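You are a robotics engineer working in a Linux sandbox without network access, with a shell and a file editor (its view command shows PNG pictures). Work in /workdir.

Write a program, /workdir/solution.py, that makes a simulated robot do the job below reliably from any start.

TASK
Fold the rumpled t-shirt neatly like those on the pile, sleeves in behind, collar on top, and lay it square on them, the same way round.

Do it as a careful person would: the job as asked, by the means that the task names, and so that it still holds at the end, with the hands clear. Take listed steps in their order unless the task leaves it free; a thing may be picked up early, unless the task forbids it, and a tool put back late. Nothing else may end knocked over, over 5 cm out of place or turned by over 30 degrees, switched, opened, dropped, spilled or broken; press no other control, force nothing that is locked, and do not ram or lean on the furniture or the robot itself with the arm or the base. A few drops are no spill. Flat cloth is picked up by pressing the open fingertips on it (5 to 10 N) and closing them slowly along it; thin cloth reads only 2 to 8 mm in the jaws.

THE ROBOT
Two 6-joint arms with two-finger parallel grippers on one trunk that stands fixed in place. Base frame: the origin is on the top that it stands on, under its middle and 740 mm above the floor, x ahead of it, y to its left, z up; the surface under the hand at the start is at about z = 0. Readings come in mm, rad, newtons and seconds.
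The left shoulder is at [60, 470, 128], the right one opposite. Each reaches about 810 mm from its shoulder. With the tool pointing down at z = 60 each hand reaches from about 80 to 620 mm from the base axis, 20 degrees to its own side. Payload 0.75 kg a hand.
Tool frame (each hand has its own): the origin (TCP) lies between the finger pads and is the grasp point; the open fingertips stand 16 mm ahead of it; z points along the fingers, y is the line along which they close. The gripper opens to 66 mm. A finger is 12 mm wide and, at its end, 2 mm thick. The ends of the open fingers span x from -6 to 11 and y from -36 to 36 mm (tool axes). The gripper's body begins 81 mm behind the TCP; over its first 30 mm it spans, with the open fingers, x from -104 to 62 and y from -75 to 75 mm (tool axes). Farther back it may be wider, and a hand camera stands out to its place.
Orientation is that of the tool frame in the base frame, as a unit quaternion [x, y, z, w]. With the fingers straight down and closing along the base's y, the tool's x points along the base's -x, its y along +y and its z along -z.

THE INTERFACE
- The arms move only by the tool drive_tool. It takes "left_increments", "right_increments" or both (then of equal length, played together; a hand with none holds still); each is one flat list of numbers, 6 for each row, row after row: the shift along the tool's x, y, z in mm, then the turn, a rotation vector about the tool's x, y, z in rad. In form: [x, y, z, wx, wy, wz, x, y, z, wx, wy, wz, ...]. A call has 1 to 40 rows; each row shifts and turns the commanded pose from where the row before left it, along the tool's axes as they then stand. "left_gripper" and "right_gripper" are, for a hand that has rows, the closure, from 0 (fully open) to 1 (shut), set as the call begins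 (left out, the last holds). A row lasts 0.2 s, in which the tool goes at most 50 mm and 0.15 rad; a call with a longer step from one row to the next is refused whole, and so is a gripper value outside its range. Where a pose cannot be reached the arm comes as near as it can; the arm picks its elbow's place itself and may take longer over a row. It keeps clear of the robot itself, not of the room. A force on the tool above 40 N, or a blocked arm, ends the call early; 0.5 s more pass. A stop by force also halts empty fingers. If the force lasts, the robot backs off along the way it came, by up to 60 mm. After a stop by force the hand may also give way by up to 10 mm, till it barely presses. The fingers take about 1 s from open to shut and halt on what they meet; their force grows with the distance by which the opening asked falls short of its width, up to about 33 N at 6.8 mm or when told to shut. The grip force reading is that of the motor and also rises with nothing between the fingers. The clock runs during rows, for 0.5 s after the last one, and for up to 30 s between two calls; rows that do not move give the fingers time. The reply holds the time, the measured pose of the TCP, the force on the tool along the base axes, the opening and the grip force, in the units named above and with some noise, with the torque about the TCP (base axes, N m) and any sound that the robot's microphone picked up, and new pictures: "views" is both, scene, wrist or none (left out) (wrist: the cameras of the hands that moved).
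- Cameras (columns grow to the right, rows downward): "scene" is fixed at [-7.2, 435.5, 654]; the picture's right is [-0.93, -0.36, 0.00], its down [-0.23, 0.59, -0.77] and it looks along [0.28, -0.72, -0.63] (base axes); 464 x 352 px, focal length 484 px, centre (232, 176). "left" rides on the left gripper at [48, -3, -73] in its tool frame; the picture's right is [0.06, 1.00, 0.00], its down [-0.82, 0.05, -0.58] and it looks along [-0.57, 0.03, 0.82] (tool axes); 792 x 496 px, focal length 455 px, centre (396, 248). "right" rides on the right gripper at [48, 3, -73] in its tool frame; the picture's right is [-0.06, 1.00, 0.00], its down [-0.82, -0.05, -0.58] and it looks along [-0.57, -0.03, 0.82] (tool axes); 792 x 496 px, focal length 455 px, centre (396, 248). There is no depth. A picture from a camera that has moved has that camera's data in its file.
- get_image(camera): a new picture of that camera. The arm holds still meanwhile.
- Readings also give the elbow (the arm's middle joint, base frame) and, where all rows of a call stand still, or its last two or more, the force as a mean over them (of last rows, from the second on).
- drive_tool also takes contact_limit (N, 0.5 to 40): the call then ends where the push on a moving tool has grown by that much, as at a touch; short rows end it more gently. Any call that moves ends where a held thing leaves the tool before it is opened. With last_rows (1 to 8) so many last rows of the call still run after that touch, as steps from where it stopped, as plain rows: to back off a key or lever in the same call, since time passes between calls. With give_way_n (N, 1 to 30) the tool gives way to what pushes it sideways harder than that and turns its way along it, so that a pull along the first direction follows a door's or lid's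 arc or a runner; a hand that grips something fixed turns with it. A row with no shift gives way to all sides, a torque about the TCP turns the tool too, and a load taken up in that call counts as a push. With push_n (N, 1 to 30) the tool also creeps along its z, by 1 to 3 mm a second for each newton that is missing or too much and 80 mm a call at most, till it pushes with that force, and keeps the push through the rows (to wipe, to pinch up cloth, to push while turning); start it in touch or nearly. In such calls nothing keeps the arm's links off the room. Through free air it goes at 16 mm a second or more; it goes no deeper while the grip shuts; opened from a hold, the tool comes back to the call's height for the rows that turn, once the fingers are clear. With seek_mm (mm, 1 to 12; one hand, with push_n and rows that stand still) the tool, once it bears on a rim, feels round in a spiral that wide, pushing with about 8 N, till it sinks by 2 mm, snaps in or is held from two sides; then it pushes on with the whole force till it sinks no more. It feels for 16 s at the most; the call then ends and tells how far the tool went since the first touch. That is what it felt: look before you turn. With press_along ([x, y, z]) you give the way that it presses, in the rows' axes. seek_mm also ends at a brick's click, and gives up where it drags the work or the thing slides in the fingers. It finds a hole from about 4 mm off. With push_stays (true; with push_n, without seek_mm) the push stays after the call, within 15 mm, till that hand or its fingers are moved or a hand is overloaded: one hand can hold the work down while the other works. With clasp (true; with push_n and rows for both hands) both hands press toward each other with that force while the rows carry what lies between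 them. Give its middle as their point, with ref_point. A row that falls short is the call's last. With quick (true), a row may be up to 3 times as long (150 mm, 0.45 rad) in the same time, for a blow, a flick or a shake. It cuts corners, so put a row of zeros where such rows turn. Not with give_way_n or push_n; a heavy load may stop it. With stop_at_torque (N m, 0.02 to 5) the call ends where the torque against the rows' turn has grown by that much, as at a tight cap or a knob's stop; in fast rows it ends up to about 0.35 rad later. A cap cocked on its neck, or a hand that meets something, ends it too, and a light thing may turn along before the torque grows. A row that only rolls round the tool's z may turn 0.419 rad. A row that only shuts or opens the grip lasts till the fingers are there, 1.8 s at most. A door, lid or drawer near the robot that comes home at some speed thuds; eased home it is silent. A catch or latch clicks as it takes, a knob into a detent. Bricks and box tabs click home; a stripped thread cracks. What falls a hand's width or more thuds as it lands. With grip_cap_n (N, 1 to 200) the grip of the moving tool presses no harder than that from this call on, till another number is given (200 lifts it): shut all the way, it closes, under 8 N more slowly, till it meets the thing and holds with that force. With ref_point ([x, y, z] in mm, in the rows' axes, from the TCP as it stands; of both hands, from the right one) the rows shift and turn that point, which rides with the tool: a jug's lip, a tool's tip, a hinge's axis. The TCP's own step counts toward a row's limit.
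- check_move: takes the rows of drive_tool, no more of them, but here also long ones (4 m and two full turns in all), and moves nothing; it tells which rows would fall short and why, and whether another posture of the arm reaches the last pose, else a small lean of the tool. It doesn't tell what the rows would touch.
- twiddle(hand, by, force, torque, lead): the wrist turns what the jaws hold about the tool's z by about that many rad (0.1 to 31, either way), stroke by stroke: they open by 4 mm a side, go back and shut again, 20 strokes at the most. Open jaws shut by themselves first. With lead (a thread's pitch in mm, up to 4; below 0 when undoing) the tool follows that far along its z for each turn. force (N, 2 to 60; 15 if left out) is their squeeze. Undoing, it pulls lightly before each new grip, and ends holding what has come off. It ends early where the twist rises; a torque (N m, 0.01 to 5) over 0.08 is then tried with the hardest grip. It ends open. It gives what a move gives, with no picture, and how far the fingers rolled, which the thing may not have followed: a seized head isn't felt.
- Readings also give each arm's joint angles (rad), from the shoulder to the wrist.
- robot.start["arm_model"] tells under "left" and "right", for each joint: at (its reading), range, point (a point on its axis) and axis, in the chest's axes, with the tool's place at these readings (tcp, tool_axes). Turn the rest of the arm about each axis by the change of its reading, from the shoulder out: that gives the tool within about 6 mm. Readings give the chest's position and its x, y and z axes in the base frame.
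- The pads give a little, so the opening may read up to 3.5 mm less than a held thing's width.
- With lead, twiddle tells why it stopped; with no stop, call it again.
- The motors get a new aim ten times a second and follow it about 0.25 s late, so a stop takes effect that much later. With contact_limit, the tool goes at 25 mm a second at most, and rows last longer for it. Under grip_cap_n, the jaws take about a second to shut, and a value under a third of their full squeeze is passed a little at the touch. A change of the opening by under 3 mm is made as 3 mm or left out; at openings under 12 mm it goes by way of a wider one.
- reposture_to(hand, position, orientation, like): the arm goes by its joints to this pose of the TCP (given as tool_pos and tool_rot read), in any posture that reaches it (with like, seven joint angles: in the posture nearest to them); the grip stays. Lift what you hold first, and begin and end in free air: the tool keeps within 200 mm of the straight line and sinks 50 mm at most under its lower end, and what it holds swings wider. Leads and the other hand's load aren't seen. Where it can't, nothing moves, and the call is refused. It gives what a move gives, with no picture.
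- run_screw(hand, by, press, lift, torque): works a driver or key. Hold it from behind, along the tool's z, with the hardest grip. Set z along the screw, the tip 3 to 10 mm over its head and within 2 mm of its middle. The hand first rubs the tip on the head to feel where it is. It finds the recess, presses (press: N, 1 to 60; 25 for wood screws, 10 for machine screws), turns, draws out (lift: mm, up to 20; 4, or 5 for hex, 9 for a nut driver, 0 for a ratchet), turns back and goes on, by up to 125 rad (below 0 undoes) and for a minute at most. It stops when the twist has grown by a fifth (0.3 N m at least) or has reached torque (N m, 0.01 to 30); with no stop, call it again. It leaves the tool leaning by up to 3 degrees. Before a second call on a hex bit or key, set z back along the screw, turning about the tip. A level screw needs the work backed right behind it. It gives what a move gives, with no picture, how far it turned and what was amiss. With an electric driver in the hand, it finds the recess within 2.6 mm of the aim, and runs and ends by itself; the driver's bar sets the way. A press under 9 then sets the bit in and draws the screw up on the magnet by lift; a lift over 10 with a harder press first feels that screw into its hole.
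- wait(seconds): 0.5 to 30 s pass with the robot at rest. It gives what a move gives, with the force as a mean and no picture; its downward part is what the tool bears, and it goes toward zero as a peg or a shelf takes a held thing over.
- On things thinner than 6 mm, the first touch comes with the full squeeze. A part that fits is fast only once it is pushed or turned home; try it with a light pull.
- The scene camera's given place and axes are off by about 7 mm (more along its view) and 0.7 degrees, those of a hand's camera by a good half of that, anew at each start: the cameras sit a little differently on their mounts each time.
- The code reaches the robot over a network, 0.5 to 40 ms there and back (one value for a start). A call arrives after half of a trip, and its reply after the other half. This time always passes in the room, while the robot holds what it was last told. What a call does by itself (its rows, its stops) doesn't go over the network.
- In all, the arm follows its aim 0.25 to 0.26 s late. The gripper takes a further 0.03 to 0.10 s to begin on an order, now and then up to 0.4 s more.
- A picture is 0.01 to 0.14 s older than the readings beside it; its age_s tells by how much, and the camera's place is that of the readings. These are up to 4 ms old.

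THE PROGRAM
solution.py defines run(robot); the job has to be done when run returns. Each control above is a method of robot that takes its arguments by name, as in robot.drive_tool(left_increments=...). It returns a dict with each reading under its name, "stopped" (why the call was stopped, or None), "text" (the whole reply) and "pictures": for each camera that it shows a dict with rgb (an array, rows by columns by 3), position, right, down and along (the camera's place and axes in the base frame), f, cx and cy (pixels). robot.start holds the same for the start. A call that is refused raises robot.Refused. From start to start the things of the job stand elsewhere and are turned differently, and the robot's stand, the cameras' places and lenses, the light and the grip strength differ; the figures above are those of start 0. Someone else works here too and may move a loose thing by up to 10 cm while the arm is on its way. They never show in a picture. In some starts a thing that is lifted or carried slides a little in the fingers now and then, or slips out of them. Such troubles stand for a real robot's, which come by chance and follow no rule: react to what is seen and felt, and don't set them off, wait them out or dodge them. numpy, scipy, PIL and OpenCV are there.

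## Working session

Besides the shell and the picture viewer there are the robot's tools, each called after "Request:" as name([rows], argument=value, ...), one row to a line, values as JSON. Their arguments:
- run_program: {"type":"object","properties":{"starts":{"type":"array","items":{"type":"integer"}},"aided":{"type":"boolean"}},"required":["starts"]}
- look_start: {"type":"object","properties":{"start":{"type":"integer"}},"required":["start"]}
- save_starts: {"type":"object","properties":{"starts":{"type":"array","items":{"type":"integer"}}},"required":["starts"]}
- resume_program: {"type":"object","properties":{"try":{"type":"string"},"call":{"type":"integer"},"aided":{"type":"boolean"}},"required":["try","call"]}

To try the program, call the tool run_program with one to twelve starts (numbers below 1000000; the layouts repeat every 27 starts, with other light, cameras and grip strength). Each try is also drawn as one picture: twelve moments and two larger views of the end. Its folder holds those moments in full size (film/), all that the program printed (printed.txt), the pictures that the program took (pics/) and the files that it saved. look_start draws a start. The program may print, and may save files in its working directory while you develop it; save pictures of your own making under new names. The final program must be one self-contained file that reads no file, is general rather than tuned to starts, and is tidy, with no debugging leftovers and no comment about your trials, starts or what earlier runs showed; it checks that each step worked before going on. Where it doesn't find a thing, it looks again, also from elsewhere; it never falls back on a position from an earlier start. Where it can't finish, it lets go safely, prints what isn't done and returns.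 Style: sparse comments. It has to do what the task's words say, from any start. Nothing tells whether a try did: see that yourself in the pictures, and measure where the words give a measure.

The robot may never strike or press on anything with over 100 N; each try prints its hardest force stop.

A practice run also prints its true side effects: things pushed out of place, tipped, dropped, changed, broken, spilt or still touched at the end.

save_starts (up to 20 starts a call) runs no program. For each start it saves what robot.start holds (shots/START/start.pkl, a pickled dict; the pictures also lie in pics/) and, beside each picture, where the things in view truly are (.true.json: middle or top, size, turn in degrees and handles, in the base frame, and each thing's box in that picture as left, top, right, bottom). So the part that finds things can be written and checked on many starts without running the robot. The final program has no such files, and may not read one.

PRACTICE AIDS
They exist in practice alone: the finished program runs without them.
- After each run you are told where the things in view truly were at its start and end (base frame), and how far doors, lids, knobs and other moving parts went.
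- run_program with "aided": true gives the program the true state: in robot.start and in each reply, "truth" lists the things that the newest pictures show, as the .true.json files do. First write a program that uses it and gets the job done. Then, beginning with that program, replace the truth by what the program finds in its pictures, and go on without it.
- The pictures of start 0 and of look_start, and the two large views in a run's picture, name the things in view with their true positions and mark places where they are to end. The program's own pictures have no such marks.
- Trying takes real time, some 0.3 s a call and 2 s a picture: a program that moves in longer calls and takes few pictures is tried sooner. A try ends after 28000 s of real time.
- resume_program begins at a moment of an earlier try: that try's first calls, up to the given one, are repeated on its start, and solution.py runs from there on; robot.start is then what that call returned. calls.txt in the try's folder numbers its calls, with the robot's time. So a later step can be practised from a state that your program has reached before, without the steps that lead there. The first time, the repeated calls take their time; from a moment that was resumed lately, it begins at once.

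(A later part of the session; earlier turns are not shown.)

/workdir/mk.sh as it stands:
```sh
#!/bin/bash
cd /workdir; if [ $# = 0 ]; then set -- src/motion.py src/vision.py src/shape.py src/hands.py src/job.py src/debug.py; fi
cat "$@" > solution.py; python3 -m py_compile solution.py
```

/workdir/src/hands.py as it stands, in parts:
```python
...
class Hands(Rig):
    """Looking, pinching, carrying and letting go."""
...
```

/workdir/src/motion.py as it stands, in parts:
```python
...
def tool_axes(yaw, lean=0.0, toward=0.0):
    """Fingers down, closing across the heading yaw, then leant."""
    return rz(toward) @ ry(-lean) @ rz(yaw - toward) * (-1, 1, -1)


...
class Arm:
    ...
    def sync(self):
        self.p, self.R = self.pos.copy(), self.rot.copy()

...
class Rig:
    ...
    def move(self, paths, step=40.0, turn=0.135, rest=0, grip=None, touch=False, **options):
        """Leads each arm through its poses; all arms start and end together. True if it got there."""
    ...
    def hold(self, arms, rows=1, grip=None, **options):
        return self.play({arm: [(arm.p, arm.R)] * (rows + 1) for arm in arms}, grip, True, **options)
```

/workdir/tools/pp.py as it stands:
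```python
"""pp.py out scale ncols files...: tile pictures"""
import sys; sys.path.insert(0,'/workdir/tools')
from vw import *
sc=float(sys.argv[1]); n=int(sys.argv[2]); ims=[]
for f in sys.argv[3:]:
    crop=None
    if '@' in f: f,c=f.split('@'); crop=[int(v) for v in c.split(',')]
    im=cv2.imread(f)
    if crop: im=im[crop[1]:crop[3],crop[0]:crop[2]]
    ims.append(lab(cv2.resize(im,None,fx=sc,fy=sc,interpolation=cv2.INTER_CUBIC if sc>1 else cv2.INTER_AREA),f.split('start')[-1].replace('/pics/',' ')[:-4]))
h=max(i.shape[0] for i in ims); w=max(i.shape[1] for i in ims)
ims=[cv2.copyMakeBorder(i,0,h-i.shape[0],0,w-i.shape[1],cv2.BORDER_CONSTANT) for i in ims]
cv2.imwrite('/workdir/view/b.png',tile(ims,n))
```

```bash
cd /workdir && python3 tools/pp.py 1.3 3 runs/023_start17/pics/117_scene.png runs/023_start17/pics/118_scene.png runs/023_start17/pics/119_scene.png runs/023_start14/pics/135_scene.png runs/023_start14/pics/136_scene.png runs/023_start14/pics/137_scene.png runs/023_start12/pics/117_scene.png runs/023_start12/pics/118_scene.png runs/023_start12/pics/119_scene.png; for s in 12 13 14 16 21 23; do echo == $s; grep -v truth runs/023_start$s/log.txt | tail -19 | cut -c1-330 | head -16; done
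```

```text
== 12
[214] VARY inset 12
[214] packet 210.31 202.52 -0.33 along 50.16 outer 100.89 -100.29 lower 84.43 -95.71
[214] lay from -81.16 to 50.16
[214] steps [525.43, 116.16, 8.0, -3.47, -0.03, -0.09, 474.61, -31.48, 8.0, -0.33, 0.05, 0.09] [141.6, -186.72, 212.0, -3.33, -0.41, -0.73, 111.32, -346.01, 212.0, -0.19, -0.1, 0.76] [270.6, -211.24, 69.0, -3.33, -0.1, -0.75, 240.33, -370.53, 69.0, -0.19, 0.13, 0.69]
[220]   #83 n24 L[532, 116, 118] w50.0 Fz-1.7 R[478, -37, 117] w50.0 Fz-4.0  
[221]   #84 n3 L[530, 111, 34] w50.0 Fz0.0 R[478, -37, 40] w50.0 Fz3.0  
[223]   #85 n5 L[531, 109, 17] w50.0 Fz6.6 R[480, -35, 21] w50.0 Fz5.4  
[224]   #86 n2 L[532, 108, 17] w50.0 Fz8.5 R[481, -34, 19] w50.0 Fz7.1  
[225]   #87 n3 L[532, 108, 16] w50.0 Fz15.4 R[482, -33, 18] w50.0 Fz13.4  
[227]   #88 n2 L[526, 96, 18] w8.8 Fz13.8 R[483, -29, 20] w6.6 Fz12.9  
[229]   #89 n5 L[503, 120, 73] w6.3 Fz-1.4 R[446, -36, 78] w5.9 Fz-0.8  
[233]   #90 n18 L[146, -178, 224] w4.5 Fz-5.7 R[112, -362, 228] w6.3 Fz2.7  
[236]   #91 n10 L[260, -207, 96] w4.5 Fz1.5 R[227, -386, 80] w6.3 Fz7.3  
[237]   #92 n1 L[289, -194, 90] w39.5 Fz1.5 R[226, -393, 76] w40.2 Fz3.3  
[238]   #93 n3 L[292, -167, 161] w39.5 Fz-4.6 R[221, -418, 174] w40.2 Fz-5.2  
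[238] look 3.16 [202.  45. 585.] [ 126. -230.  584.] ['BBBRR', 'BBBRB', 'BBBBB', 'BBBBB', 'RBBBB']
== 13
[217] VARY slant 0.22
[217] VARY inset 12
[217] packet 209.71 202.61 -0.35 along 49.86 outer 97.01 -93.21 lower 88.63 -88.83
[217] lay from -80.86 to 49.86
[217] steps [521.21, 120.62, 8.0, -3.48, -0.09, -0.2, 468.17, -23.39, 8.0, -0.35, 0.08, 0.21] [184.43, -129.98, 212.0, -3.54, -0.27, -0.65, 122.52, -276.92, 212.0, -0.4, 0.22, 0.6] [304.89, -180.73, 69.0, -3.53, -0.21, -0.74, 242.98, -327.68, 69.0, -0.39, 0.28, 0.65]
[223]   #82 n24 L[525, 124, 102] w50.0 Fz-2.8 R[461, -30, 120] w50.0 Fz-3.5  
[224]   #83 n3 L[516, 131, 28] w50.0 Fz3.7 R[461, -28, 41] w50.0 Fz3.7  
[226]   #84 n5 L[517, 131, 21] w50.0 Fz18.0 R[462, -26, 25] w50.4 Fz9.0  
[227]   #85 n2 L[517, 131, 21] w50.0 Fz12.9 R[463, -26, 25] w50.8 Fz10.5  
[229]   #86 n2 L[514, 124, 20] w4.8 Fz13.2 R[465, -17, 23] w7.2 Fz12.5  
[231]   #87 n5 L[494, 132, 77] w4.4 Fz-1.0 R[438, -26, 84] w6.8 Fz-2.2  
[234]   #88 n16 L[183, -114, 222] w4.4 Fz-3.8 R[114, -289, 228] w7.2 Fz3.5  
[237]   #89 n10 L[293, -168, 84] w4.4 Fz-0.5 R[236, -331, 94] w7.2 Fz5.6  
[240] !!#90 n1 L[280, -173, 86] w39.6 Fz-2.3 R[233, -335, 89] w39.6 Fz3.1  {'left hand ou': 'row 1 (row 1: the arm is stretched; short by 0.0 mm and 0.07 rad)'}
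[241]   #91 n3 L[334, -126, 154] w39.6 Fz-3.9 R[217, -358, 187] w39.6 Fz-4.9  
[241] look 3.19 [188.  53. 585.] [ 201. -181.  586.] ['BRRRB', 'BBBBB', 'BBBBB', 'BBBBB', 'BBBBB']
== 14
[249] VARY inset 20
[249] packet 212.99 204.1 -0.31 along 51.5 outer 99.05 -100.84 lower 93.29 -98.5
[249] lay from -82.5 to 51.5
[249] steps [525.04, 116.59, 8.0, -3.45, -0.03, -0.1, 478.43, -27.87, 8.0, -0.31, 0.09, 0.09] [152.79, -113.47, 162.0, -3.58, -0.29, -0.62, 85.0, -255.96, 162.0, -0.44, 0.03, 0.7] [260.24, -164.59, 69.0, -3.59, -0.3, -0.63, 192.46, -307.08, 69.0, -0.44, 0.27, 0.58]
[255]   #100 n24 L[530, 117, 104] w66.0 Fz-4.3 R[477, -28, 117] w66.0 Fz-3.4  
[256]   #101 n3 L[533, 114, 48] w66.0 Fz4.0 R[482, -28, 32] w66.0 Fz-0.8  
[257]   #102 n5 L[534, 112, 28] w66.0 Fz3.6 R[484, -26, 22] w66.0 Fz10.5  
[258]   #103 n2 L[534, 111, 20] w66.0 Fz8.7 R[484, -26, 21] w66.0 Fz16.6  
[259]   #104 n3 L[534, 111, 20] w66.0 Fz12.0 R[484, -25, 21] w66.0 Fz10.7  
[262]   #105 n2 L[531, 100, 19] w7.2 Fz12.2 R[488, -16, 22] w8.0 Fz17.5  
[263]   #106 n5 L[498, 118, 76] w6.4 Fz-2.0 R[455, -31, 82] w7.2 Fz-1.8  
[267]   #107 n17 L[138, -98, 231] w6.8 Fz-3.2 R[80, -257, 234] w7.6 Fz4.4  
[270]   #108 n10 L[250, -161, 95] w6.4 Fz2.1 R[187, -314, 94] w7.2 Fz7.3  
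[272] !!#109 n1 L[293, -142, 84] w40.4 Fz3.6 R[188, -312, 96] w40.0 Fz0.1  {'right hand o': "row 1 (row 1: the arm can't take that pose from this posture; short by 0.0 mm and 0.052 rad)"}
[273]   #110 n3 L[304, -117, 164] w40.4 Fz-5.8 R[173, -341, 180] w40.0 Fz-4.5  
[273] look 3.17 [155. 153. 588.] [ 150. -174.  584.] ['BBBRB', 'BBBBB', 'BBBBB', 'BBBBB', 'RBBBL']
== 16
[209] VARY slant 0.1
[209] VARY inset 12
[209] packet 212.3 198.55 -0.29 along 51.15 outer 99.98 -100.56 lower 96.95 -98.87
[209] lay from -82.15 to 51.15
[209] steps [524.7, 131.88, 8.0, -3.43, -0.03, -0.1, 475.62, -32.78, 8.0, -0.29, 0.04, 0.09] [76.72, -120.03, 212.0, -2.87, -0.55, -0.73, 123.06, -291.7, 212.0, 0.26, -0.18, 0.68] [205.41, -85.29, 69.0, -2.88, 0.17, -0.68, 251.75, -256.96, 69.0, 0.26, -0.18, 0.68]
[214]   #81 n24 L[524, 141, 120] w49.9 Fz-4.1 R[477, -38, 113] w49.9 Fz-4.1  
[216]   #82 n3 L[524, 140, 35] w49.9 Fz3.0 R[476, -34, 32] w49.9 Fz-0.8  
[217]   #83 n5 L[524, 138, 19] w50.2 Fz13.4 R[479, -31, 22] w49.6 Fz7.7  
[218]   #84 n2 L[524, 138, 19] w50.2 Fz13.5 R[480, -30, 21] w49.6 Fz10.2  
[220]   #85 n2 L[520, 128, 20] w7.4 Fz11.5 R[480, -25, 23] w8.6 Fz12.4  
[222]   #86 n5 L[502, 144, 87] w6.7 Fz-1.1 R[445, -34, 77] w7.4 Fz-1.4  
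[226]   #87 n19 L[100, -103, 230] w7.0 Fz-3.6 R[123, -302, 234] w7.7 Fz2.5  
[229]   #88 n11 L[203, -76, 85] w6.7 Fz3.9 R[252, -269, 83] w7.7 Fz4.9  
[230]   #89 n1 L[200, -73, 80] w39.7 Fz3.5 R[255, -276, 80] w39.7 Fz2.8  
[231]   #90 n3 L[191, -42, 159] w39.7 Fz-5.7 R[258, -305, 177] w39.7 Fz-4.9  
[231] look 3.16 [198.  71. 587.] [ 127. -237.  592.] ['BBBLR', 'BBBRR', 'BBBBB', 'BBBBB', 'LLBBB']
== 21
[213] VARY slant 0.22
[213] VARY inset 12
[213] packet 218.7 212.22 -0.36 along 54.35 outer 99.21 -97.95 lower 86.0 -90.08
[213] lay from -85.35 to 54.35
[213] steps [528.0, 117.32, 8.0, -3.48, -0.1, -0.19, 473.8, -24.77, 8.0, -0.36, 0.08, 0.21] [146.21, -215.82, 159.0, -2.84, -0.26, -0.81, 191.45, -367.29, 159.0, 0.3, -0.19, 0.68] [265.7, -180.13, 66.0, -2.85, 0.2, -0.67, 310.94, -331.6, 66.0, 0.29, -0.2, 0.67]
[219]   #81 n24 L[528, 123, 123] w49.9 Fz-4.1 R[476, -25, 115] w49.9 Fz-3.6  
[220]   #82 n3 L[530, 121, 39] w49.9 Fz-1.3 R[478, -24, 35] w49.9 Fz3.3  
[221]   #83 n5 L[531, 118, 26] w49.9 Fz15.3 R[478, -23, 20] w50.8 Fz9.6  
[222]   #84 n2 L[531, 118, 26] w49.9 Fz14.3 R[479, -23, 20] w51.0 Fz11.5  
[224]   #85 n2 L[528, 109, 26] w5.1 Fz14.5 R[482, -15, 20] w7.7 Fz11.9  
[226]   #86 n4 L[510, 129, 92] w4.4 Fz-0.6 R[446, -24, 77] w7.0 Fz-2.2  
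[230]   #87 n20 L[157, -202, 230] w4.2 Fz-6.5 R[182, -385, 227] w7.0 Fz2.7  
[233]   #88 n11 L[261, -168, 86] w4.2 Fz1.4 R[310, -345, 77] w7.0 Fz4.9  
[234]   #89 n1 L[260, -165, 79] w40.3 Fz1.9 R[313, -356, 71] w40.0 Fz2.1  
[235]   #90 n3 L[250, -138, 157] w40.3 Fz-5.6 R[321, -381, 166] w40.0 Fz-5.5  
[235] look 3.13 [212. -46. 486.] [ 135. -220.  585.] ['BBBBR', 'BBBRR', 'BBBBB', 'BBBBB', 'LLLLB']
== 23
[214] VARY inset 20
[214] packet 209.08 220.53 -0.32 along 49.54 outer 106.68 -112.5 lower 76.88 -106.82
[214] lay from -80.54 to 49.54
[214] steps [510.76, 108.28, 8.0, -3.46, -0.07, -0.21, 465.83, -28.22, 8.0, -0.32, 0.07, 0.21] [55.46, -156.65, 212.0, -3.35, -0.82, -0.7, 24.88, -303.19, 212.0, -0.21, -0.27, 0.46] [182.79, -183.22, 69.0, -3.35, -0.15, -0.69, 152.21, -329.76, 69.0, -0.15, 0.03, 0.58]
[220]   #80 n24 L[512, 116, 118] w65.9 Fz-3.4 R[464, -33, 125] w65.9 Fz-2.9  
[221]   #81 n3 L[513, 116, 36] w65.9 Fz3.8 R[466, -28, 44] w65.9 Fz4.1  
[223]   #82 n5 L[515, 113, 27] w65.5 Fz11.5 R[468, -27, 27] w65.9 Fz9.3  
[224]   #83 n2 L[515, 113, 27] w65.5 Fz12.6 R[468, -27, 27] w65.9 Fz10.1  
[230]   #84 n2 L[516, 111, 21] w8.2 Fz13.5 R[470, -16, 26] w12.1 Fz13.3  
[231]   #85 n5 L[489, 122, 79] w6.6 Fz-1.3 R[442, -33, 83] w11.3 Fz-2.5  
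[233] !!#86 n20 L[455, 148, 192] w0.0 Fz-0.6 R[404, -28, 191] w10.9 Fz-0.4 stopped in row 4 (left hand): the held thing left the tool; the commanded pose is now the measured one 
[239]   #87 n25 L[386, 443, 397] w65.9 Fz5.4  
[241]   #88 n7 R[351, 115, 72] w10.9 Fz2.4  
[242]   #89 n1 R[350, 117, 70] w28.1 Fz2.1  
[243]   #90 n3 R[341, 99, 148] w28.1 Fz-4.9  
[243] look 3.12 [182.  59. 584.] [ 110. -278.  594.] ['LLLRR', 'BBBRR', 'BBBBB', 'BBBBB', 'RBBBB']
```

View /workdir/view/b.png

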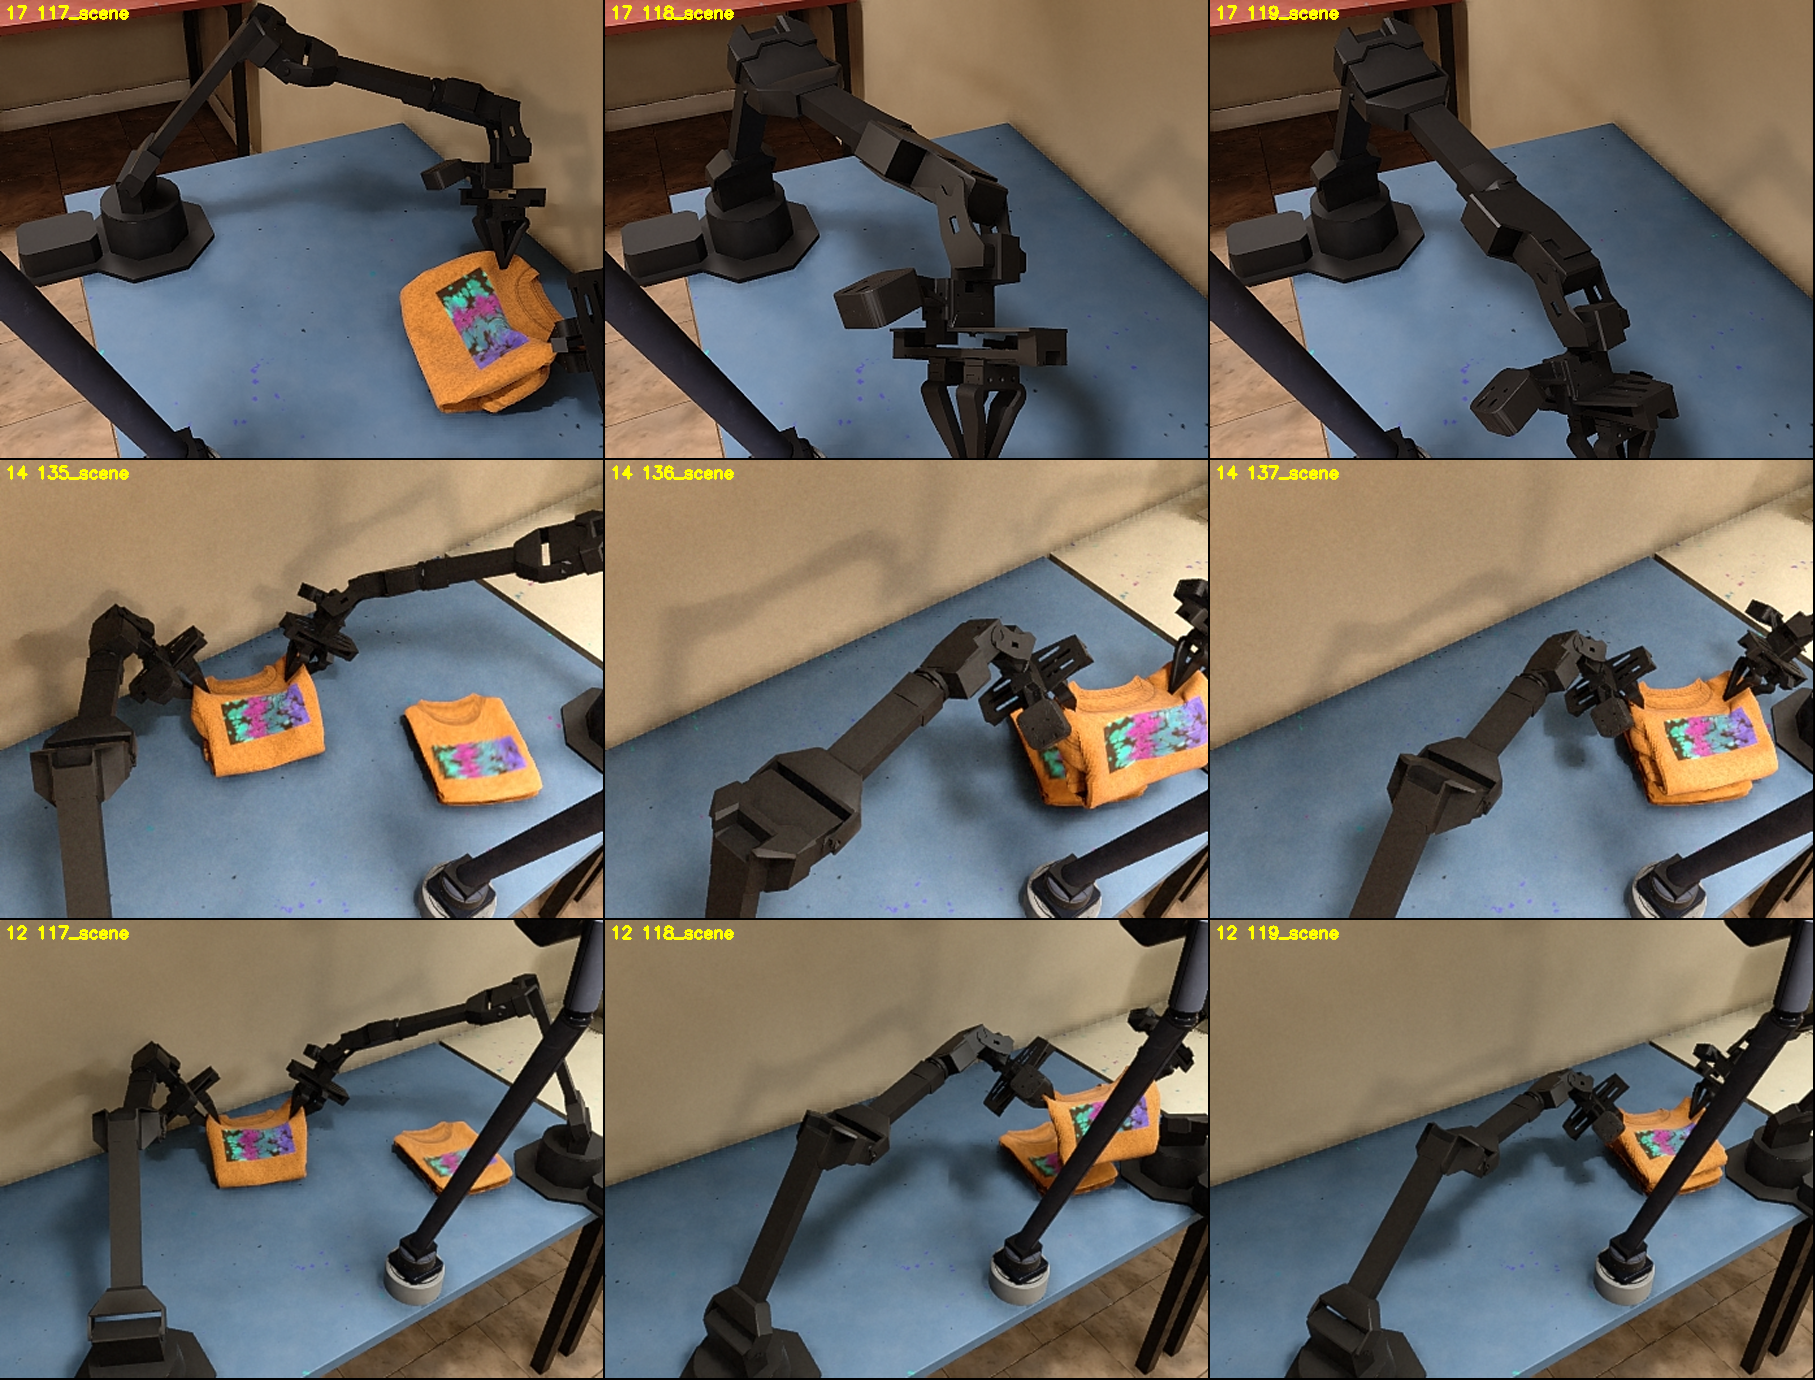

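```bash
cd /workdir && cat tools/resid.py; for s in 12 14 17 13; do echo == $s; python3 tools/resid.py 023 $s | tail -12; done; tail -12 runs/023_start14/calls.txt | cut -c1-400
```

```text
import sys,re,pickle,numpy as np,glob
ns={}; exec(open('/workdir/solution.py').read(),ns)
for s in sys.argv[2:]:
    d=f'/workdir/runs/{sys.argv[1]}_start{s}'; st=pickle.load(open(d+'/state.pkl','rb'))
    start=pickle.load(open('/workdir/shots/0/start.pkl','rb'))
    arms={h:ns['Arm'](h,start) for h in('left','right')}
    for l in open(d+'/log.txt'):
        m=re.search(r'#(\d+) n(\d+)',l)
        if not m:
            if 'truth' not in l: print('   ',l[:60].strip())
            continue
        n=int(m[1]); out=f'#{n} n{m[2]}'
        if n not in st['states'] or n<12: continue
        for h,a in arms.items():
            k=re.search(h[0].upper()+r'(\[.*?\]) w([\d.]+) Fz(-?[\d.]+)',l)
            if not k: continue
            a.error=st['arms'][h][0]; p,R,c=st['states'][n][h]; pm,Rm=a.motor(p,R)
            out+=f' {h[0]} {np.round(pm).astype(int)} res {np.round(np.array(eval(k[1]))-pm).astype(int)} true-motor {np.round(p-pm).astype(int)} w{k[2]} F{k[3]}'
        print(out)
== 12
#86 n2 l [532 108  17] res [0 0 0] true-motor [-2  6  1] w50.0 F8.5 r [481 -34  19] res [0 0 0] true-motor [-3  5 -2] w50.0 F7.1
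#87 n3 l [532 108  16] res [0 0 0] true-motor [-2  6  1] w50.0 F15.4 r [482 -33  18] res [0 0 0] true-motor [-3  5 -2] w50.0 F13.4
#88 n2 l [526  96  18] res [0 0 0] true-motor [-2  6  1] w8.8 F13.8 r [483 -29  20] res [0 0 0] true-motor [-3  5 -2] w6.6 F12.9
#89 n5 l [503 120  73] res [0 0 0] true-motor [0 4 9] w6.3 F-1.4 r [446 -36  78] res [0 0 0] true-motor [0 2 0] w5.9 F-0.8
#90 n18 l [ 141 -181  218] res [5 3 6] true-motor [6 5 5] w4.5 F-5.7 r [ 111 -362  228] res [1 0 0] true-motor [4 3 2] w6.3 F2.7
#91 n10 l [ 260 -207   96] res [0 0 0] true-motor [8 6 2] w4.5 F1.5 r [ 235 -383   81] res [-8 -3 -1] true-motor [4 2 1] w6.3 F7.3
#92 n1 l [ 260 -207   96] res [29 13 -6] true-motor [8 6 2] w39.5 F1.5 r [ 235 -383   81] res [ -9 -10  -5] true-motor [4 2 1] w40.2 F3.3
#93 n3 l [ 292 -167  161] res [0 0 0] true-motor [5 6 2] w39.5 F-4.6 r [ 221 -417  174] res [ 0 -1  0] true-motor [4 3 1] w40.2 F-5.2
    [238] look 3.16 [202.  45. 585.] [ 126. -230.  584.] ['BBBRR
#94 n22 l [224  18 504] res [-2  7 11] true-motor [-1  3 -4] w65.5 F4.6 r [ 141 -237  500] res [-6  0  1] true-motor [-4  5  0] w66.1 F-12.4
    [243] pile [ 207.24346837 -275.98170168] -0.19 217.4 180.09
#95 n7 l [394 453 405] res [0 0 0] true-motor [-5 -4 -3] w65.5 F8.0 r [ 386 -443  401] res [-1  4  7] true-motor [ 2  6 -1] w66.1 F6.7
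== 14
#103 n2 l [534 111  20] res [0 0 0] true-motor [-2  1  0] w66.0 F8.7 r [484 -25  21] res [ 0 -1  0] true-motor [-2 -2  1] w66.0 F16.6
#104 n3 l [534 111  20] res [0 0 0] true-motor [-2  1  0] w66.0 F12.0 r [484 -25  21] res [0 0 0] true-motor [-2 -2  1] w66.0 F10.7
#105 n2 l [531 100  19] res [0 0 0] true-motor [-2  1  0] w7.2 F12.2 r [488 -16  23] res [ 0  0 -1] true-motor [-2 -2  0] w8.0 F17.5
#106 n5 l [498 118  76] res [0 0 0] true-motor [-1  0  3] w6.4 F-2.0 r [455 -31  82] res [0 0 0] true-motor [-6  0 -2] w7.2 F-1.8
#107 n17 l [145 -99 223] res [-7  1  8] true-motor [-1  1  1] w6.8 F-3.2 r [  80 -257  234] res [0 0 0] true-motor [ 2 -4 -3] w7.6 F4.4
#108 n10 l [ 250 -161   95] res [0 0 0] true-motor [-1  1  1] w6.4 F2.1 r [ 192 -314   85] res [-5  0  9] true-motor [-4 -2 -3] w7.2 F7.3
#109 n1 l [ 293 -143   84] res [0 1 0] true-motor [-1  1  1] w40.4 F3.6 r [ 188 -312   96] res [0 0 0] true-motor [-4 -2 -3] w40.0 F0.1
#110 n3 l [ 304 -117  164] res [0 0 0] true-motor [-1  2  1] w40.4 F-5.8 r [ 173 -341  180] res [0 0 0] true-motor [-4 -5 -5] w40.0 F-4.5
    [273] look 3.17 [155. 153. 588.] [ 150. -174.  584.] ['BBBRB
#111 n23 l [167 134 514] res [0 0 0] true-motor [-2  1 -2] w66.0 F10.5 r [ 152 -171  501] res [-6 -4  6] true-motor [ 2 -4 -1] w66.0 F-13.7
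    [278] pile [ 180.96649968 -211.35909848] -0.44 220.0 180.09
#112 n6 l [390 439 401] res [ 0  0 -1] true-motor [-2 -2 -1] w66.0 F6.4 r [ 391 -433  401] res [2 2 3] true-motor [-3 -4 -1] w66.0 F7.8
== 17
#88 n2 l [523 133  29] res [0 0 0] true-motor [ -1 -10 -10] w49.9 F9.7 r [489 -10  23] res [-1  0  0] true-motor [  3 -17  -1] w50.0 F8.7
#89 n2 l [522 126  25] res [0 0 1] true-motor [ -2 -10 -10] w4.6 F12.5 r [491  -3  18] res [0 0 0] true-motor [  3 -17  -2] w5.0 F10.3
#90 n5 l [493 135  93] res [0 0 0] true-motor [ -3  -8 -15] w4.5 F-1.8 r [450 -20  76] res [0 0 0] true-motor [  6 -14   1] w4.8 F-2.2
#91 n19 l [ 130 -149  239] res [0 0 0] true-motor [ -9  -7 -11] w4.5 F-3.9 r [ 146 -340  225] res [0 0 0] true-motor [-6  6  9] w4.8 F1.7
#92 n11 l [ 189 -137  137] res [-1  0  0] true-motor [-11  -6  -6] w4.4 F-1.6 r [ 213 -319  128] res [0 0 0] true-motor [-2  4 10] w4.7 F-2.3
#93 n10 l [334 202  63] res [-7 -8  1] true-motor [ 0 -5 -7] w4.3 F-1.8 r [360  59  57] res [-7 -3 -4] true-motor [  6 -16  -2] w4.5 F-0.8
#94 n1 l [334 202  63] res [-3 -1  0] true-motor [ 0 -5 -7] w28.3 F-0.9 r [360  59  57] res [  3 -11  -8] true-motor [  6 -16  -2] w27.5 F3.2
#95 n3 l [331 206 178] res [-2  1 -8] true-motor [ 3 -6 -7] w28.3 F-3.9 r [360  46 139] res [0 0 0] true-motor [  5 -16  -3] w27.5 F-4.0
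    [232] look 3.19 [202.  59. 593.] [ 143. -175.  593.] ['BBBBL
#96 n23 l [223  56 507] res [0 0 0] true-motor [  0 -12  -1] w66.0 F-14.5 r [ 156 -163  498] res [0 0 0] true-motor [-2 -8 -8] w65.5 F-4.5
    [237] pile [ 196.20683018 -214.62043832] 0.25 218.0 180.0 37
#97 n6 l [378 438 402] res [ 6 -3 -4] true-motor [10 -1 -2] w66.0 F6.8 r [ 397 -435  408] res [ 4 -2 -4] true-motor [-9 -2 -8] w65.5 F6.6
== 13
#84 n5 l [517 131  21] res [0 0 0] true-motor [ 6 -6  7] w50.0 F18.0 r [462 -26  25] res [0 0 0] true-motor [ 6  2 -4] w50.4 F9.0
#85 n2 l [517 131  21] res [0 0 0] true-motor [ 6 -6  7] w50.0 F12.9 r [463 -26  25] res [0 0 0] true-motor [ 6  2 -4] w50.8 F10.5
#86 n2 l [514 123  20] res [0 1 0] true-motor [ 6 -6  7] w4.8 F13.2 r [465 -17  23] res [0 0 0] true-motor [ 5  2 -4] w7.2 F12.5
#87 n5 l [494 132  77] res [0 0 0] true-motor [ 5 -5  5] w4.4 F-1.0 r [438 -26  84] res [0 0 0] true-motor [ 2  2 -5] w6.8 F-2.2
#88 n16 l [ 188 -115  215] res [-5  1  7] true-motor [ 0 -6 10] w4.4 F-3.8 r [ 114 -289  228] res [0 0 0] true-motor [10  4  3] w7.2 F3.5
#89 n10 l [ 293 -168   84] res [0 0 0] true-motor [ 1 -6 10] w4.4 F-0.5 r [ 240 -331   90] res [-4  0  4] true-motor [-1 -6 -9] w7.2 F5.6
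#90 n1 l [ 280 -173   86] res [0 0 0] true-motor [ 1 -6 10] w39.6 F-2.3 r [ 233 -335   89] res [0 0 0] true-motor [-1 -7 -9] w39.6 F3.1
#91 n3 l [ 335 -126  154] res [-1  0  0] true-motor [ 1 -5  9] w39.6 F-3.9 r [ 218 -360  194] res [-1  2 -7] true-motor [  2  -9 -10] w39.6 F-4.9
    [241] look 3.19 [188.  53. 585.] [ 201. -181.  586.] ['BRRRB
#92 n23 l [198  32 499] res [0 0 0] true-motor [-2  0 11] w65.6 F11.2 r [ 199 -184  499] res [ 4  0 -3] true-motor [10  4  1] w65.6 F-12.4
    [246] pile [ 228.02735633 -234.75183907] -0.4 216.0 181.0 37
#93 n7 l [386 438 390] res [ 0  5 -4] true-motor [ 3 -1 10] w65.6 F6.1 r [ 380 -430  399] res [ 8  2 -7] true-motor [ 8 -7  1] w65.6 F6.4
101 255.9 s drive_tool
102 257.4 s drive_tool
103 258.3 s drive_tool
104 259.4 s drive_tool
105 261.7 s drive_tool
106 263.4 s drive_tool
107 267.3 s drive_tool
108 269.8 s drive_tool
109 271.6 s drive_tool
110 272.7 s drive_tool
111 278.1 s drive_tool
112 279.9 s drive_tool
```

```bash
cd /workdir && grep -rhoi ".\{60\}commanded.\{80\}" runs/*/printed.txt runs/*/log.txt 2>/dev/null | sed 's/[0-9.-]\+/N/g' | sort | uniq -c | sort -rn | head -20; ls; ls tools; grep -n "astray" -r src_0*/ | head; grep -rn "astray\|sync" tools/fake.py; cat tools/mkres.py
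```

```text
      1 eft hand): the arm was blocked (hand on the other arm); the commanded pose is now the measured one {'left hand out of reach, approached as far as the
__pycache__
exp
mk.sh
pics
runs
shots
solution.py
src
src_011
src_014
src_019
src_022
start0
tools
view
cal0.py
cal1.py
cal2.py
cal3.py
dry.py
fake.py
fit_base.py
fit_base2.py
fit_hand.py
fit_self.py
heap.py
lg.sh
mkres.py
pp.py
resid.py
scan_strip.py
sheet.py
sheet2.py
show.py
t_cal.py
t_pile.py
t_print.py
t_shape.py
t_sides.py
tl2.py
tloc.py
top.py
vw.py
src_011/motion.py:218:                astray = np.linalg.norm(arm.p - arm.pos) > 14 or Rot.from_matrix(arm.R.T @ arm.rot).magnitude() > 0.05
src_011/motion.py:219:                if short or "push_n" in options or (astray and not touch):
src_014/motion.py:262:                astray = np.linalg.norm(arm.p - arm.pos) > 14 or Rot.from_matrix(arm.R.T @ arm.rot).magnitude() > 0.05
src_014/motion.py:263:                if short or "push_n" in options or (astray and not touch):
src_019/motion.py:266:                astray = np.linalg.norm(arm.p - arm.pos) > 14 or Rot.from_matrix(arm.R.T @ arm.rot).magnitude() > 0.05
src_019/motion.py:267:                if short or "push_n" in options or (astray and not touch):
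src_022/motion.py:274:                astray = np.linalg.norm(arm.p - arm.pos) > 14 or Rot.from_matrix(arm.R.T @ arm.rot).magnitude() > 0.05
src_022/motion.py:275:                if short or "push_n" in options or (astray and not touch):
"""mkres.py STAGEFILE try:call ... : solution.py that goes on from those moments"""
import sys,pickle,base64,zlib,re,subprocess,numpy as np
S={}
for a in sys.argv[2:]:
    t,c=a.split(':'); c=int(c); st=pickle.load(open(f'/workdir/runs/{t}/state.pkl','rb'))
    line=[l for l in open(f'/workdir/runs/{t}/calls.txt') if l.split()[0]==str(c)][0]
    st['states']=st['states'].get(c); st['t']=float(line.split()[1]); st['n']=c; st['name']=t
    S[a]=st
def plain(o):
    if isinstance(o,np.ndarray): return ('arr',str(o.dtype),o.shape,o.tobytes())
    if isinstance(o,np.generic): return o.item()
    if isinstance(o,dict): return {k:plain(v) for k,v in o.items()}
    if isinstance(o,(list,tuple)): return [plain(v) for v in o]
    return o
blob=base64.b64encode(zlib.compress(pickle.dumps(plain(S)))).decode()
open('/tmp/res.py','w').write(f'''
import base64 as _b64, zlib as _z
def _un(o):
    if isinstance(o, tuple): return np.frombuffer(o[3], o[1]).reshape(o[2]).copy()
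    if isinstance(o, dict): return {{k: _un(v) for k, v in o.items()}}
    if isinstance(o, list): return [_un(v) for v in o]
    return o
_S = _un(_pk.loads(_z.decompress(_b64.b64decode("{blob}"))))
def run(robot):
    k, st = min(enumerate(_S.values()), key=lambda e: abs(e[1]['t'] - robot.start['t']) + np.linalg.norm(e[1]['states']['left'][0] - robot.start['left_tool_pos']) / 200)
    lg = Logged(robot); lg.start = dict(robot.start, **st['start']); lg.n = st['n']; _now[0] = st['t']; lg.CAP = st['t'] + 200
    _V[0] = k; log('resumed', st['name'], st['n'], k)
    job = Job(lg); job.wall = job.left.wall = job.right.wall = st['wall']; job.note_pile(Slab(**st['pile']))
    for arm in job.arms:
        arm.error, f = st['arms'][arm.name]; arm.fingers = np.unpackbits(f)[:496 * 792].reshape(496, 792) > 0
        arm.read(robot.start); arm.p, arm.R, arm.closure = st['states'][arm.name]
    try: stage(job, k)
    except BaseException as e: log('ENDED', _tb.format_exc()); print('ended', type(e).__name__, e)
    finally: save(job); flush()
''')
subprocess.run(['/workdir/mk.sh']+[f'src/{n}.py' for n in ('motion','vision','shape','hands','job','debug')]+[sys.argv[1],'/tmp/res.py'])
```

```bash
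cd /workdir && ls exp runs | head -60; for d in runs/001* runs/002* runs/003*; do echo == $d; head -c 2500 $d/printed.txt; done | head -120
```

```text
exp:
common.py
e1.py
e2.py
e3.py
e4.py
e5.py
k1.py
k2.py
k3.py
p2.py
s1.py

runs:
002_start1
004_start0
005_start7
006_start12
006_start25
006_start7
006_start8
007_start0
007_start1
007_start10
007_start11
007_start2
007_start3
007_start4
007_start5
007_start6
007_start7
007_start8
007_start9
008_start0
008_start1
008_start2
008_start3
008_start4
008_start5
008_start7
008_start8
009_start4
010_start7
011_start0
011_start1
011_start10
011_start11
011_start12
011_start14
011_start3
011_start4
011_start5
011_start7
011_start8
011_start9
012_start11
012_start7
013_start11
013_start7
014_start0
== runs/001*
== runs/002_start1
== runs/003*head: cannot open 'runs/001*/printed.txt' for reading: No such file or directory
head: cannot open 'runs/002_start1/printed.txt' for reading: No such file or directory
head: cannot open 'runs/003*/printed.txt' for reading: No such file or directory
```

```bash
cd /workdir && cp -r src src_023 && cat mk.sh && cat > exp/sync1.py <<'E'
def run(robot):
    job = Hands(robot); L, R = job.left, job.right
    def res(tag):
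        out = tag
        for a in job.arms:
            out += f' | {a.name[0]} {np.round(a.pos - a.p).astype(int)} {np.round(Rot.from_matrix(a.R.T @ a.rot).as_rotvec(), 3)} F{a.force[2]}'
        print(out, job.last['stopped'], [k for k in job.last if 'reach' in k])
    def go(paths, step=45.0, turn=0.14, **o):
        keep = {a: w[-1] for a, w in paths.items()}
        job.move(paths, step=step, turn=turn, touch=True, **o)
        for a, (p, Rm) in keep.items(): a.p, a.R = np.array(p, float), Rm
    job.hold(job.arms, 1); res('start'); print(job.last['text'])
    home = {L: (np.array([400., 350, 200]), tool_axes(0.0)), R: (np.array([400., -420, 300]), tool_axes(0.0))}
    go({a: [home[a]] for a in job.arms}); res('home')
    for k, (yaw, lean, to, d) in enumerate([(1.5, 0, 0, (0, 0, 0)), (-1.5, 0.7, -1.3, (-100, -300, 0)), (-1.5, 0.7, -1.3, (-150, -450, 20)), (-1.5, 0.7, -1.3, (-100, -450, -60)), (0, 0.6, 0.0, (60, 0, 100)), (0, 0, 0, (0, 0, 0))] * 2):
        go({L: [(home[L][0] + d, tool_axes(yaw, lean, to))]}, step=45 if k < 6 else 20); res(f'free {k}')
        job.hold([L], 1); res('   hold')
    for depth in (5, 12, 20, 30):
        go({L: [((400, 350, 40), tool_axes(0.0))]}, grip=1.0); res('low')
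        go({L: [((400, 350, 16 - depth), tool_axes(0.0))]}, step=8); res(f'press {depth}'); print('   ', job.last['text'][-300:].replace('\n', ' / '))
        if job.last['stopped']: L.sync()
        go({L: [home[L]]}); res('home')
    go({L: [((400, 350, 40), tool_axes(0.0))]}); res('low')
    keep = L.p, L.R
    job.hold([L], 8, push_n=8); print('pushed', np.round(L.pos), job.last['text'][-400:].replace('\n', ' / '))
    go({L: [home[L]]}); res('home after push with sync')
E
./mk.sh src/motion.py src/vision.py src/shape.py src/hands.py exp/sync1.py; tail -3 solution.py
```

```text
#!/bin/bash
cd /workdir; if [ $# = 0 ]; then set -- src/motion.py src/vision.py src/shape.py src/hands.py src/job.py src/debug.py; fi
cat "$@" > solution.py; python3 -m py_compile solution.py
    keep = L.p, L.R
    job.hold([L], 8, push_n=8); print('pushed', np.round(L.pos), job.last['text'][-400:].replace('\n', ' / '))
    go({L: [home[L]]}); res('home after push with sync')
```

Request:
run_program(starts=[1], aided=true)

```text
start 1: the program ran to its end; ended at 68 s after 41 calls; force stops 2, the hardest at 62 N; side effects: none; picture: runs/024_start1/film.png
truly, at the start (base frame, mm): orange t-shirt middle [255.0, 135.0, 26.0], its own corners (two of the hem, then the upper outer ends) [[274.0, 131.0, 1.0], [232.0, 183.0, 1.0], [205.0, 216.0, 5.0], [331.0, 72.0, 1.0]], the middle of its top edge [239.0, 249.0, 1.0], 24% lying open; folded orange t-shirt middle [188.0, -196.0, 31.0], turned -75.0 degrees; folded orange t-shirt middle [202.0, -195.0, 10.0], turned -78.0 degrees
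truly, at the end (base frame, mm): orange t-shirt middle [255.0, 135.0, 26.0], its own corners (two of the hem, then the upper outer ends) [[274.0, 131.0, 1.0], [232.0, 183.0, 1.0], [205.0, 216.0, 5.0], [331.0, 72.0, 1.0]], the middle of its top edge [239.0, 249.0, 1.0], 24% lying open; folded orange t-shirt middle [188.0, -196.0, 31.0], turned -75.0 degrees; folded orange t-shirt middle [202.0, -195.0, 10.0], turned -78.0 degrees
ow: [110.8, -461.9, 429.1] / left joints allow a turn about the tool's z of: [3.316, -2.618] / chest position: [-0.1, -0.1, 128.1] / chest axes: [[1.0, 0.0, 0.0003], [0.0, 1.0, 0.0003], [-0.0003, -0.0003, 1.0]]
home | l [ -1   0 -13] [-0.008  0.034 -0.   ] F-5.0 | r [0 0 1] [ 0.004 -0.002 -0.006] F0.7 None []
low | l [ 3 -2  8] [ 0.004 -0.004 -0.   ] F2.8 | r [0 0 1] [ 0.004 -0.002 -0.006] F-0.2 None []
press 20 | l [ 3 -4 20] [ 0.008 -0.016  0.004] F-0.9 | r [0 0 1] [ 0.004 -0.    -0.004] F-5.5 stopped in row 6 (left hand): the force on the tool passed its limit at 47 N (the readings are from after the stop); the commanded pose is now the measured one []
    18] / chest position: [-0.1, -0.1, 128.1] / chest axes: [[1.0, 0.0, 0.0], [0.0, 1.0, 0.0], [0.0, 0.0, 1.0]] / stops so far: 1, the hardest at 47 N / stopped in row 6 (left hand): the force on the tool passed its limit at 47 N (the readings are from after the stop); the commanded pose is now the measured one
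home | l [ -1   2 -13] [-0.008  0.022 -0.002] F-5.8 | r [0 0 2] [ 0.004  0.    -0.004] F-4.6 None []
low | l [1 1 5] [ 0.004 -0.008 -0.002] F3.2 | r [0 0 2] [ 0.004  0.    -0.004] F-3.1 None []
press 30 | l [ 2  1 30] [ 0.006 -0.018 -0.004] F3.5 | r [0 0 2] [ 0.004 -0.002 -0.004] F-3.4 stopped in row 7 (left hand): the force on the tool passed its limit at 62 N (the readings are from after the stop); the commanded pose is now the measured one []
    -0.1, -0.1, 128.1] / chest axes: [[1.0, -0.0001, 0.0001], [0.0001, 1.0, 0.0001], [-0.0001, -0.0001, 1.0]] / stops so far: 2, the hardest at 62 N / stopped in row 7 (left hand): the force on the tool passed its limit at 62 N (the readings are from after the stop); the commanded pose is now the measured one
home | l [  1   0 -11] [-0.006  0.026  0.   ] F-5.2 | r [0 0 2] [ 0.004 -0.002 -0.004] F-2.5 None []
low | l [ 5 -1  6] [ 0.006 -0.01  -0.   ] F3.3 | r [0 0 2] [ 0.004 -0.002 -0.004] F-2.1 None []
pushed [405. 349.  19.] .99] / right_wrist_torque: [0.03, -0.1, 0.02] / right_gripper_width: 65.9 / right_finger_force: 0.1 / right_joint angles: [0.148, -0.024, 0.0, 1.351, -0.003, 1.815, 0.141] / right_elbow: [112.0, -461.9, 429.0] / left joints allow a turn about the tool's z of: [3.316, -2.618] / chest position: [-0.1, -0.1, 128.1] / chest axes: [[1.0, 0.0, 0.0], [0.0, 1.0, 0.0], [0.0, 0.0, 1.0]] / stops so far: 2, the hardest at 62 N
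home after push with sync | l [ -4  -1 -17] [-0.012  0.036  0.004] F-5.9 | r [0 0 2] [ 0.004 -0.002 -0.004] F-1.8 None []
```

```bash
cd /workdir && cut -c1-200 runs/024_start1/printed.txt | grep -v '^    '
```

```text
start | l [0 0 0] [ 0.002  0.    -0.002] F1.0 | r [0 0 0] [0. 0. 0.] F-0.1 None []
t: 0.8
left_tool_pos: [272.2, 318.2, 352.6]
left_tool_rot: [-0.001, 1.0, 0.002, -0.003]
left_force: [0.4, -1.5, 1.0]
left_mean force: [0.53, -0.85, 0.88]
left_wrist_torque: [0.11, -0.01, 0.06]
left_gripper_width: 65.9
left_finger_force: 0.1
left_joint angles: [0.62, -0.239, 0.0, 1.401, 0.002, 1.988, 0.621]
left_elbow: [48.9, 478.1, 434.0]
right_tool_pos: [395.4, -469.7, 204.3]
right_tool_rot: [0.001, 1.0, -0.001, -0.005]
right_force: [-0.5, -0.3, -0.1]
right_mean force: [-0.26, 0.12, 0.2]
right_wrist_torque: [0.07, 0.08, 0.0]
right_gripper_width: 65.9
right_finger_force: 0.1
right_joint angles: [0.002, -0.068, 0.0, 1.73, -0.002, 1.492, 0.002]
right_elbow: [99.1, -469.9, 431.0]
left joints allow a turn about the tool's z of: [3.665, -2.443]
right joints allow a turn about the tool's z of: [2.967, -2.967]
chest position: [-0.1, -0.1, 128.1]
chest axes: [[1.0, 0.0, 0.0], [0.0, 1.0, 0.0], [0.0, 0.0, 1.0]]
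home | l [-2 -1  5] [ 0.004 -0.008 -0.004] F4.0 | r [-2 -1  1] [-0.    -0.    -0.002] F-8.0 None []
free 0 | l [0 0 2] [0.003 0.006 0.004] F0.9 | r [-2  0  2] [ 0.002 -0.004 -0.006] F-5.8 None []
   hold | l [0 0 2] [ 0.003  0.003 -0.001] F0.2 | r [-2  0  2] [ 0.002 -0.004 -0.006] F-4.9 None []
free 1 | l [ 0  4 -2] [-0.005  0.01  -0.005] F-3.6 | r [-1  0  3] [ 0.002 -0.006 -0.006] F-3.6 None []
   hold | l [ 0  3 -1] [-0.001  0.01  -0.003] F-4.1 | r [-1  0  2] [ 0.002 -0.006 -0.006] F-2.5 None []
free 2 | l [ 0  3 -4] [-0.001  0.013 -0.002] F-3.4 | r [-1  0  2] [ 0.002 -0.006 -0.006] F-2.7 None []
   hold | l [ 1  1 -4] [-0.003  0.012  0.001] F-4.6 | r [-1  0  2] [ 0.002 -0.006 -0.006] F-3.1 None []
free 3 | l [-1  0  2] [-0.003  0.005  0.003] F4.1 | r [-1  0  2] [ 0.002 -0.006 -0.006] F-2.5 None []
   hold | l [-1  0  2] [-0.002  0.004  0.001] F4.0 | r [-1  0  2] [ 0.002 -0.006 -0.006] F-1.6 None []
free 4 | l [-3 -2 -9] [0.002 0.018 0.012] F-5.4 | r [-1  0  2] [ 0.002 -0.006 -0.006] F-1.9 None []
   hold | l [-3  0 -7] [-0.005  0.022  0.004] F-5.5 | r [-1  0  2] [ 0.002 -0.006 -0.006] F-1.6 None []
free 5 | l [ 2 -1  6] [ 0.004 -0.018  0.002] F3.7 | r [-1  0  2] [ 0.002 -0.006 -0.006] F-2.0 None []
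   hold | l [ 2 -1  5] [ 0.006 -0.014  0.002] F3.0 | r [-1  0  2] [ 0.002 -0.006 -0.006] F-1.0 None []
free 6 | l [0 0 2] [0.    0.003 0.007] F2.3 | r [-1  0  2] [ 0.002 -0.006 -0.006] F-0.5 None []
   hold | l [0 0 2] [0.    0.003 0.003] F2.2 | r [-1  0  2] [ 0.002 -0.006 -0.006] F-0.7 None []
free 7 | l [-1  4 -2] [-0.005  0.01  -0.005] F-3.1 | r [-1  0  2] [ 0.002 -0.004 -0.006] F-0.3 None []
   hold | l [-1  3 -2] [-0.001  0.01  -0.003] F-3.0 | r [-1  0  2] [ 0.002 -0.004 -0.006] F-1.0 None []
free 8 | l [ 2  3 -3] [-0.002  0.011  0.   ] F-4.7 | r [0 0 2] [ 0.002 -0.004 -0.006] F-0.8 None []
   hold | l [ 2  3 -3] [-0.002  0.012 -0.001] F-5.3 | r [0 0 2] [ 0.002 -0.004 -0.006] F-0.4 None []
free 9 | l [-2  0  3] [-0.001  0.005  0.002] F4.6 | r [0 0 2] [ 0.002 -0.004 -0.006] F-0.6 None []
   hold | l [-2  0  2] [-0.002  0.004  0.001] F3.3 | r [0 0 2] [ 0.002 -0.004 -0.006] F0.2 None []
free 10 | l [ 0 -1 -8] [-0.001  0.024  0.009] F-5.3 | r [0 0 2] [ 0.004 -0.004 -0.006] F0.3 None []
   hold | l [ 0 -1 -8] [-0.002  0.024  0.007] F-4.8 | r [0 0 2] [ 0.004 -0.004 -0.006] F-0.1 None []
free 11 | l [2 0 6] [ 0.006 -0.014 -0.002] F1.6 | r [0 0 2] [ 0.004 -0.002 -0.006] F0.2 None []
   hold | l [1 0 5] [ 0.006 -0.006  0.002] F1.4 | r [0 0 2] [ 0.004 -0.002 -0.006] F0.1 None []
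low | l [ 2 -1  6] [ 0.004 -0.004 -0.   ] F3.1 | r [0 0 2] [ 0.004 -0.002 -0.006] F-0.3 None []
press 5 | l [ 3 -2  5] [ 0.004 -0.004 -0.   ] F6.6 | r [0 0 2] [ 0.004 -0.002 -0.006] F-0.1 None []
home | l [  0  -1 -11] [-0.008  0.032  0.002] F-6.0 | r [0 0 2] [ 0.004 -0.002 -0.006] F0.2 None []
low | l [ 3 -1  6] [ 0.004 -0.004 -0.   ] F4.0 | r [0 0 2] [ 0.004 -0.002 -0.006] F-0.4 None []
press 12 | l [ 3 -1 12] [ 0.006 -0.008 -0.002] F25.6 | r [0 0 1] [ 0.004 -0.002 -0.006] F-0.1 None []
home | l [ -1   0 -13] [-0.008  0.034 -0.   ] F-5.0 | r [0 0 1] [ 0.004 -0.002 -0.006] F0.7 None []
low | l [ 3 -2  8] [ 0.004 -0.004 -0.   ] F2.8 | r [0 0 1] [ 0.004 -0.002 -0.006] F-0.2 None []
press 20 | l [ 3 -4 20] [ 0.008 -0.016  0.004] F-0.9 | r [0 0 1] [ 0.004 -0.    -0.004] F-5.5 stopped in row 6 (left hand): the force on the tool passed its limit at 47 N (the readings are from after 
home | l [ -1   2 -13] [-0.008  0.022 -0.002] F-5.8 | r [0 0 2] [ 0.004  0.    -0.004] F-4.6 None []
low | l [1 1 5] [ 0.004 -0.008 -0.002] F3.2 | r [0 0 2] [ 0.004  0.    -0.004] F-3.1 None []
press 30 | l [ 2  1 30] [ 0.006 -0.018 -0.004] F3.5 | r [0 0 2] [ 0.004 -0.002 -0.004] F-3.4 stopped in row 7 (left hand): the force on the tool passed its limit at 62 N (the readings are from after t
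home | l [  1   0 -11] [-0.006  0.026  0.   ] F-5.2 | r [0 0 2] [ 0.004 -0.002 -0.004] F-2.5 None []
low | l [ 5 -1  6] [ 0.006 -0.01  -0.   ] F3.3 | r [0 0 2] [ 0.004 -0.002 -0.004] F-2.1 None []
pushed [405. 349.  19.] .99] / right_wrist_torque: [0.03, -0.1, 0.02] / right_gripper_width: 65.9 / right_finger_force: 0.1 / right_joint angles: [0.148, -0.024, 0.0, 1.351, -0.003, 1.815, 0.141] / ri
home after push with sync | l [ -4  -1 -17] [-0.012  0.036  0.004] F-5.9 | r [0 0 2] [ 0.004 -0.002 -0.004] F-1.8 None []
```

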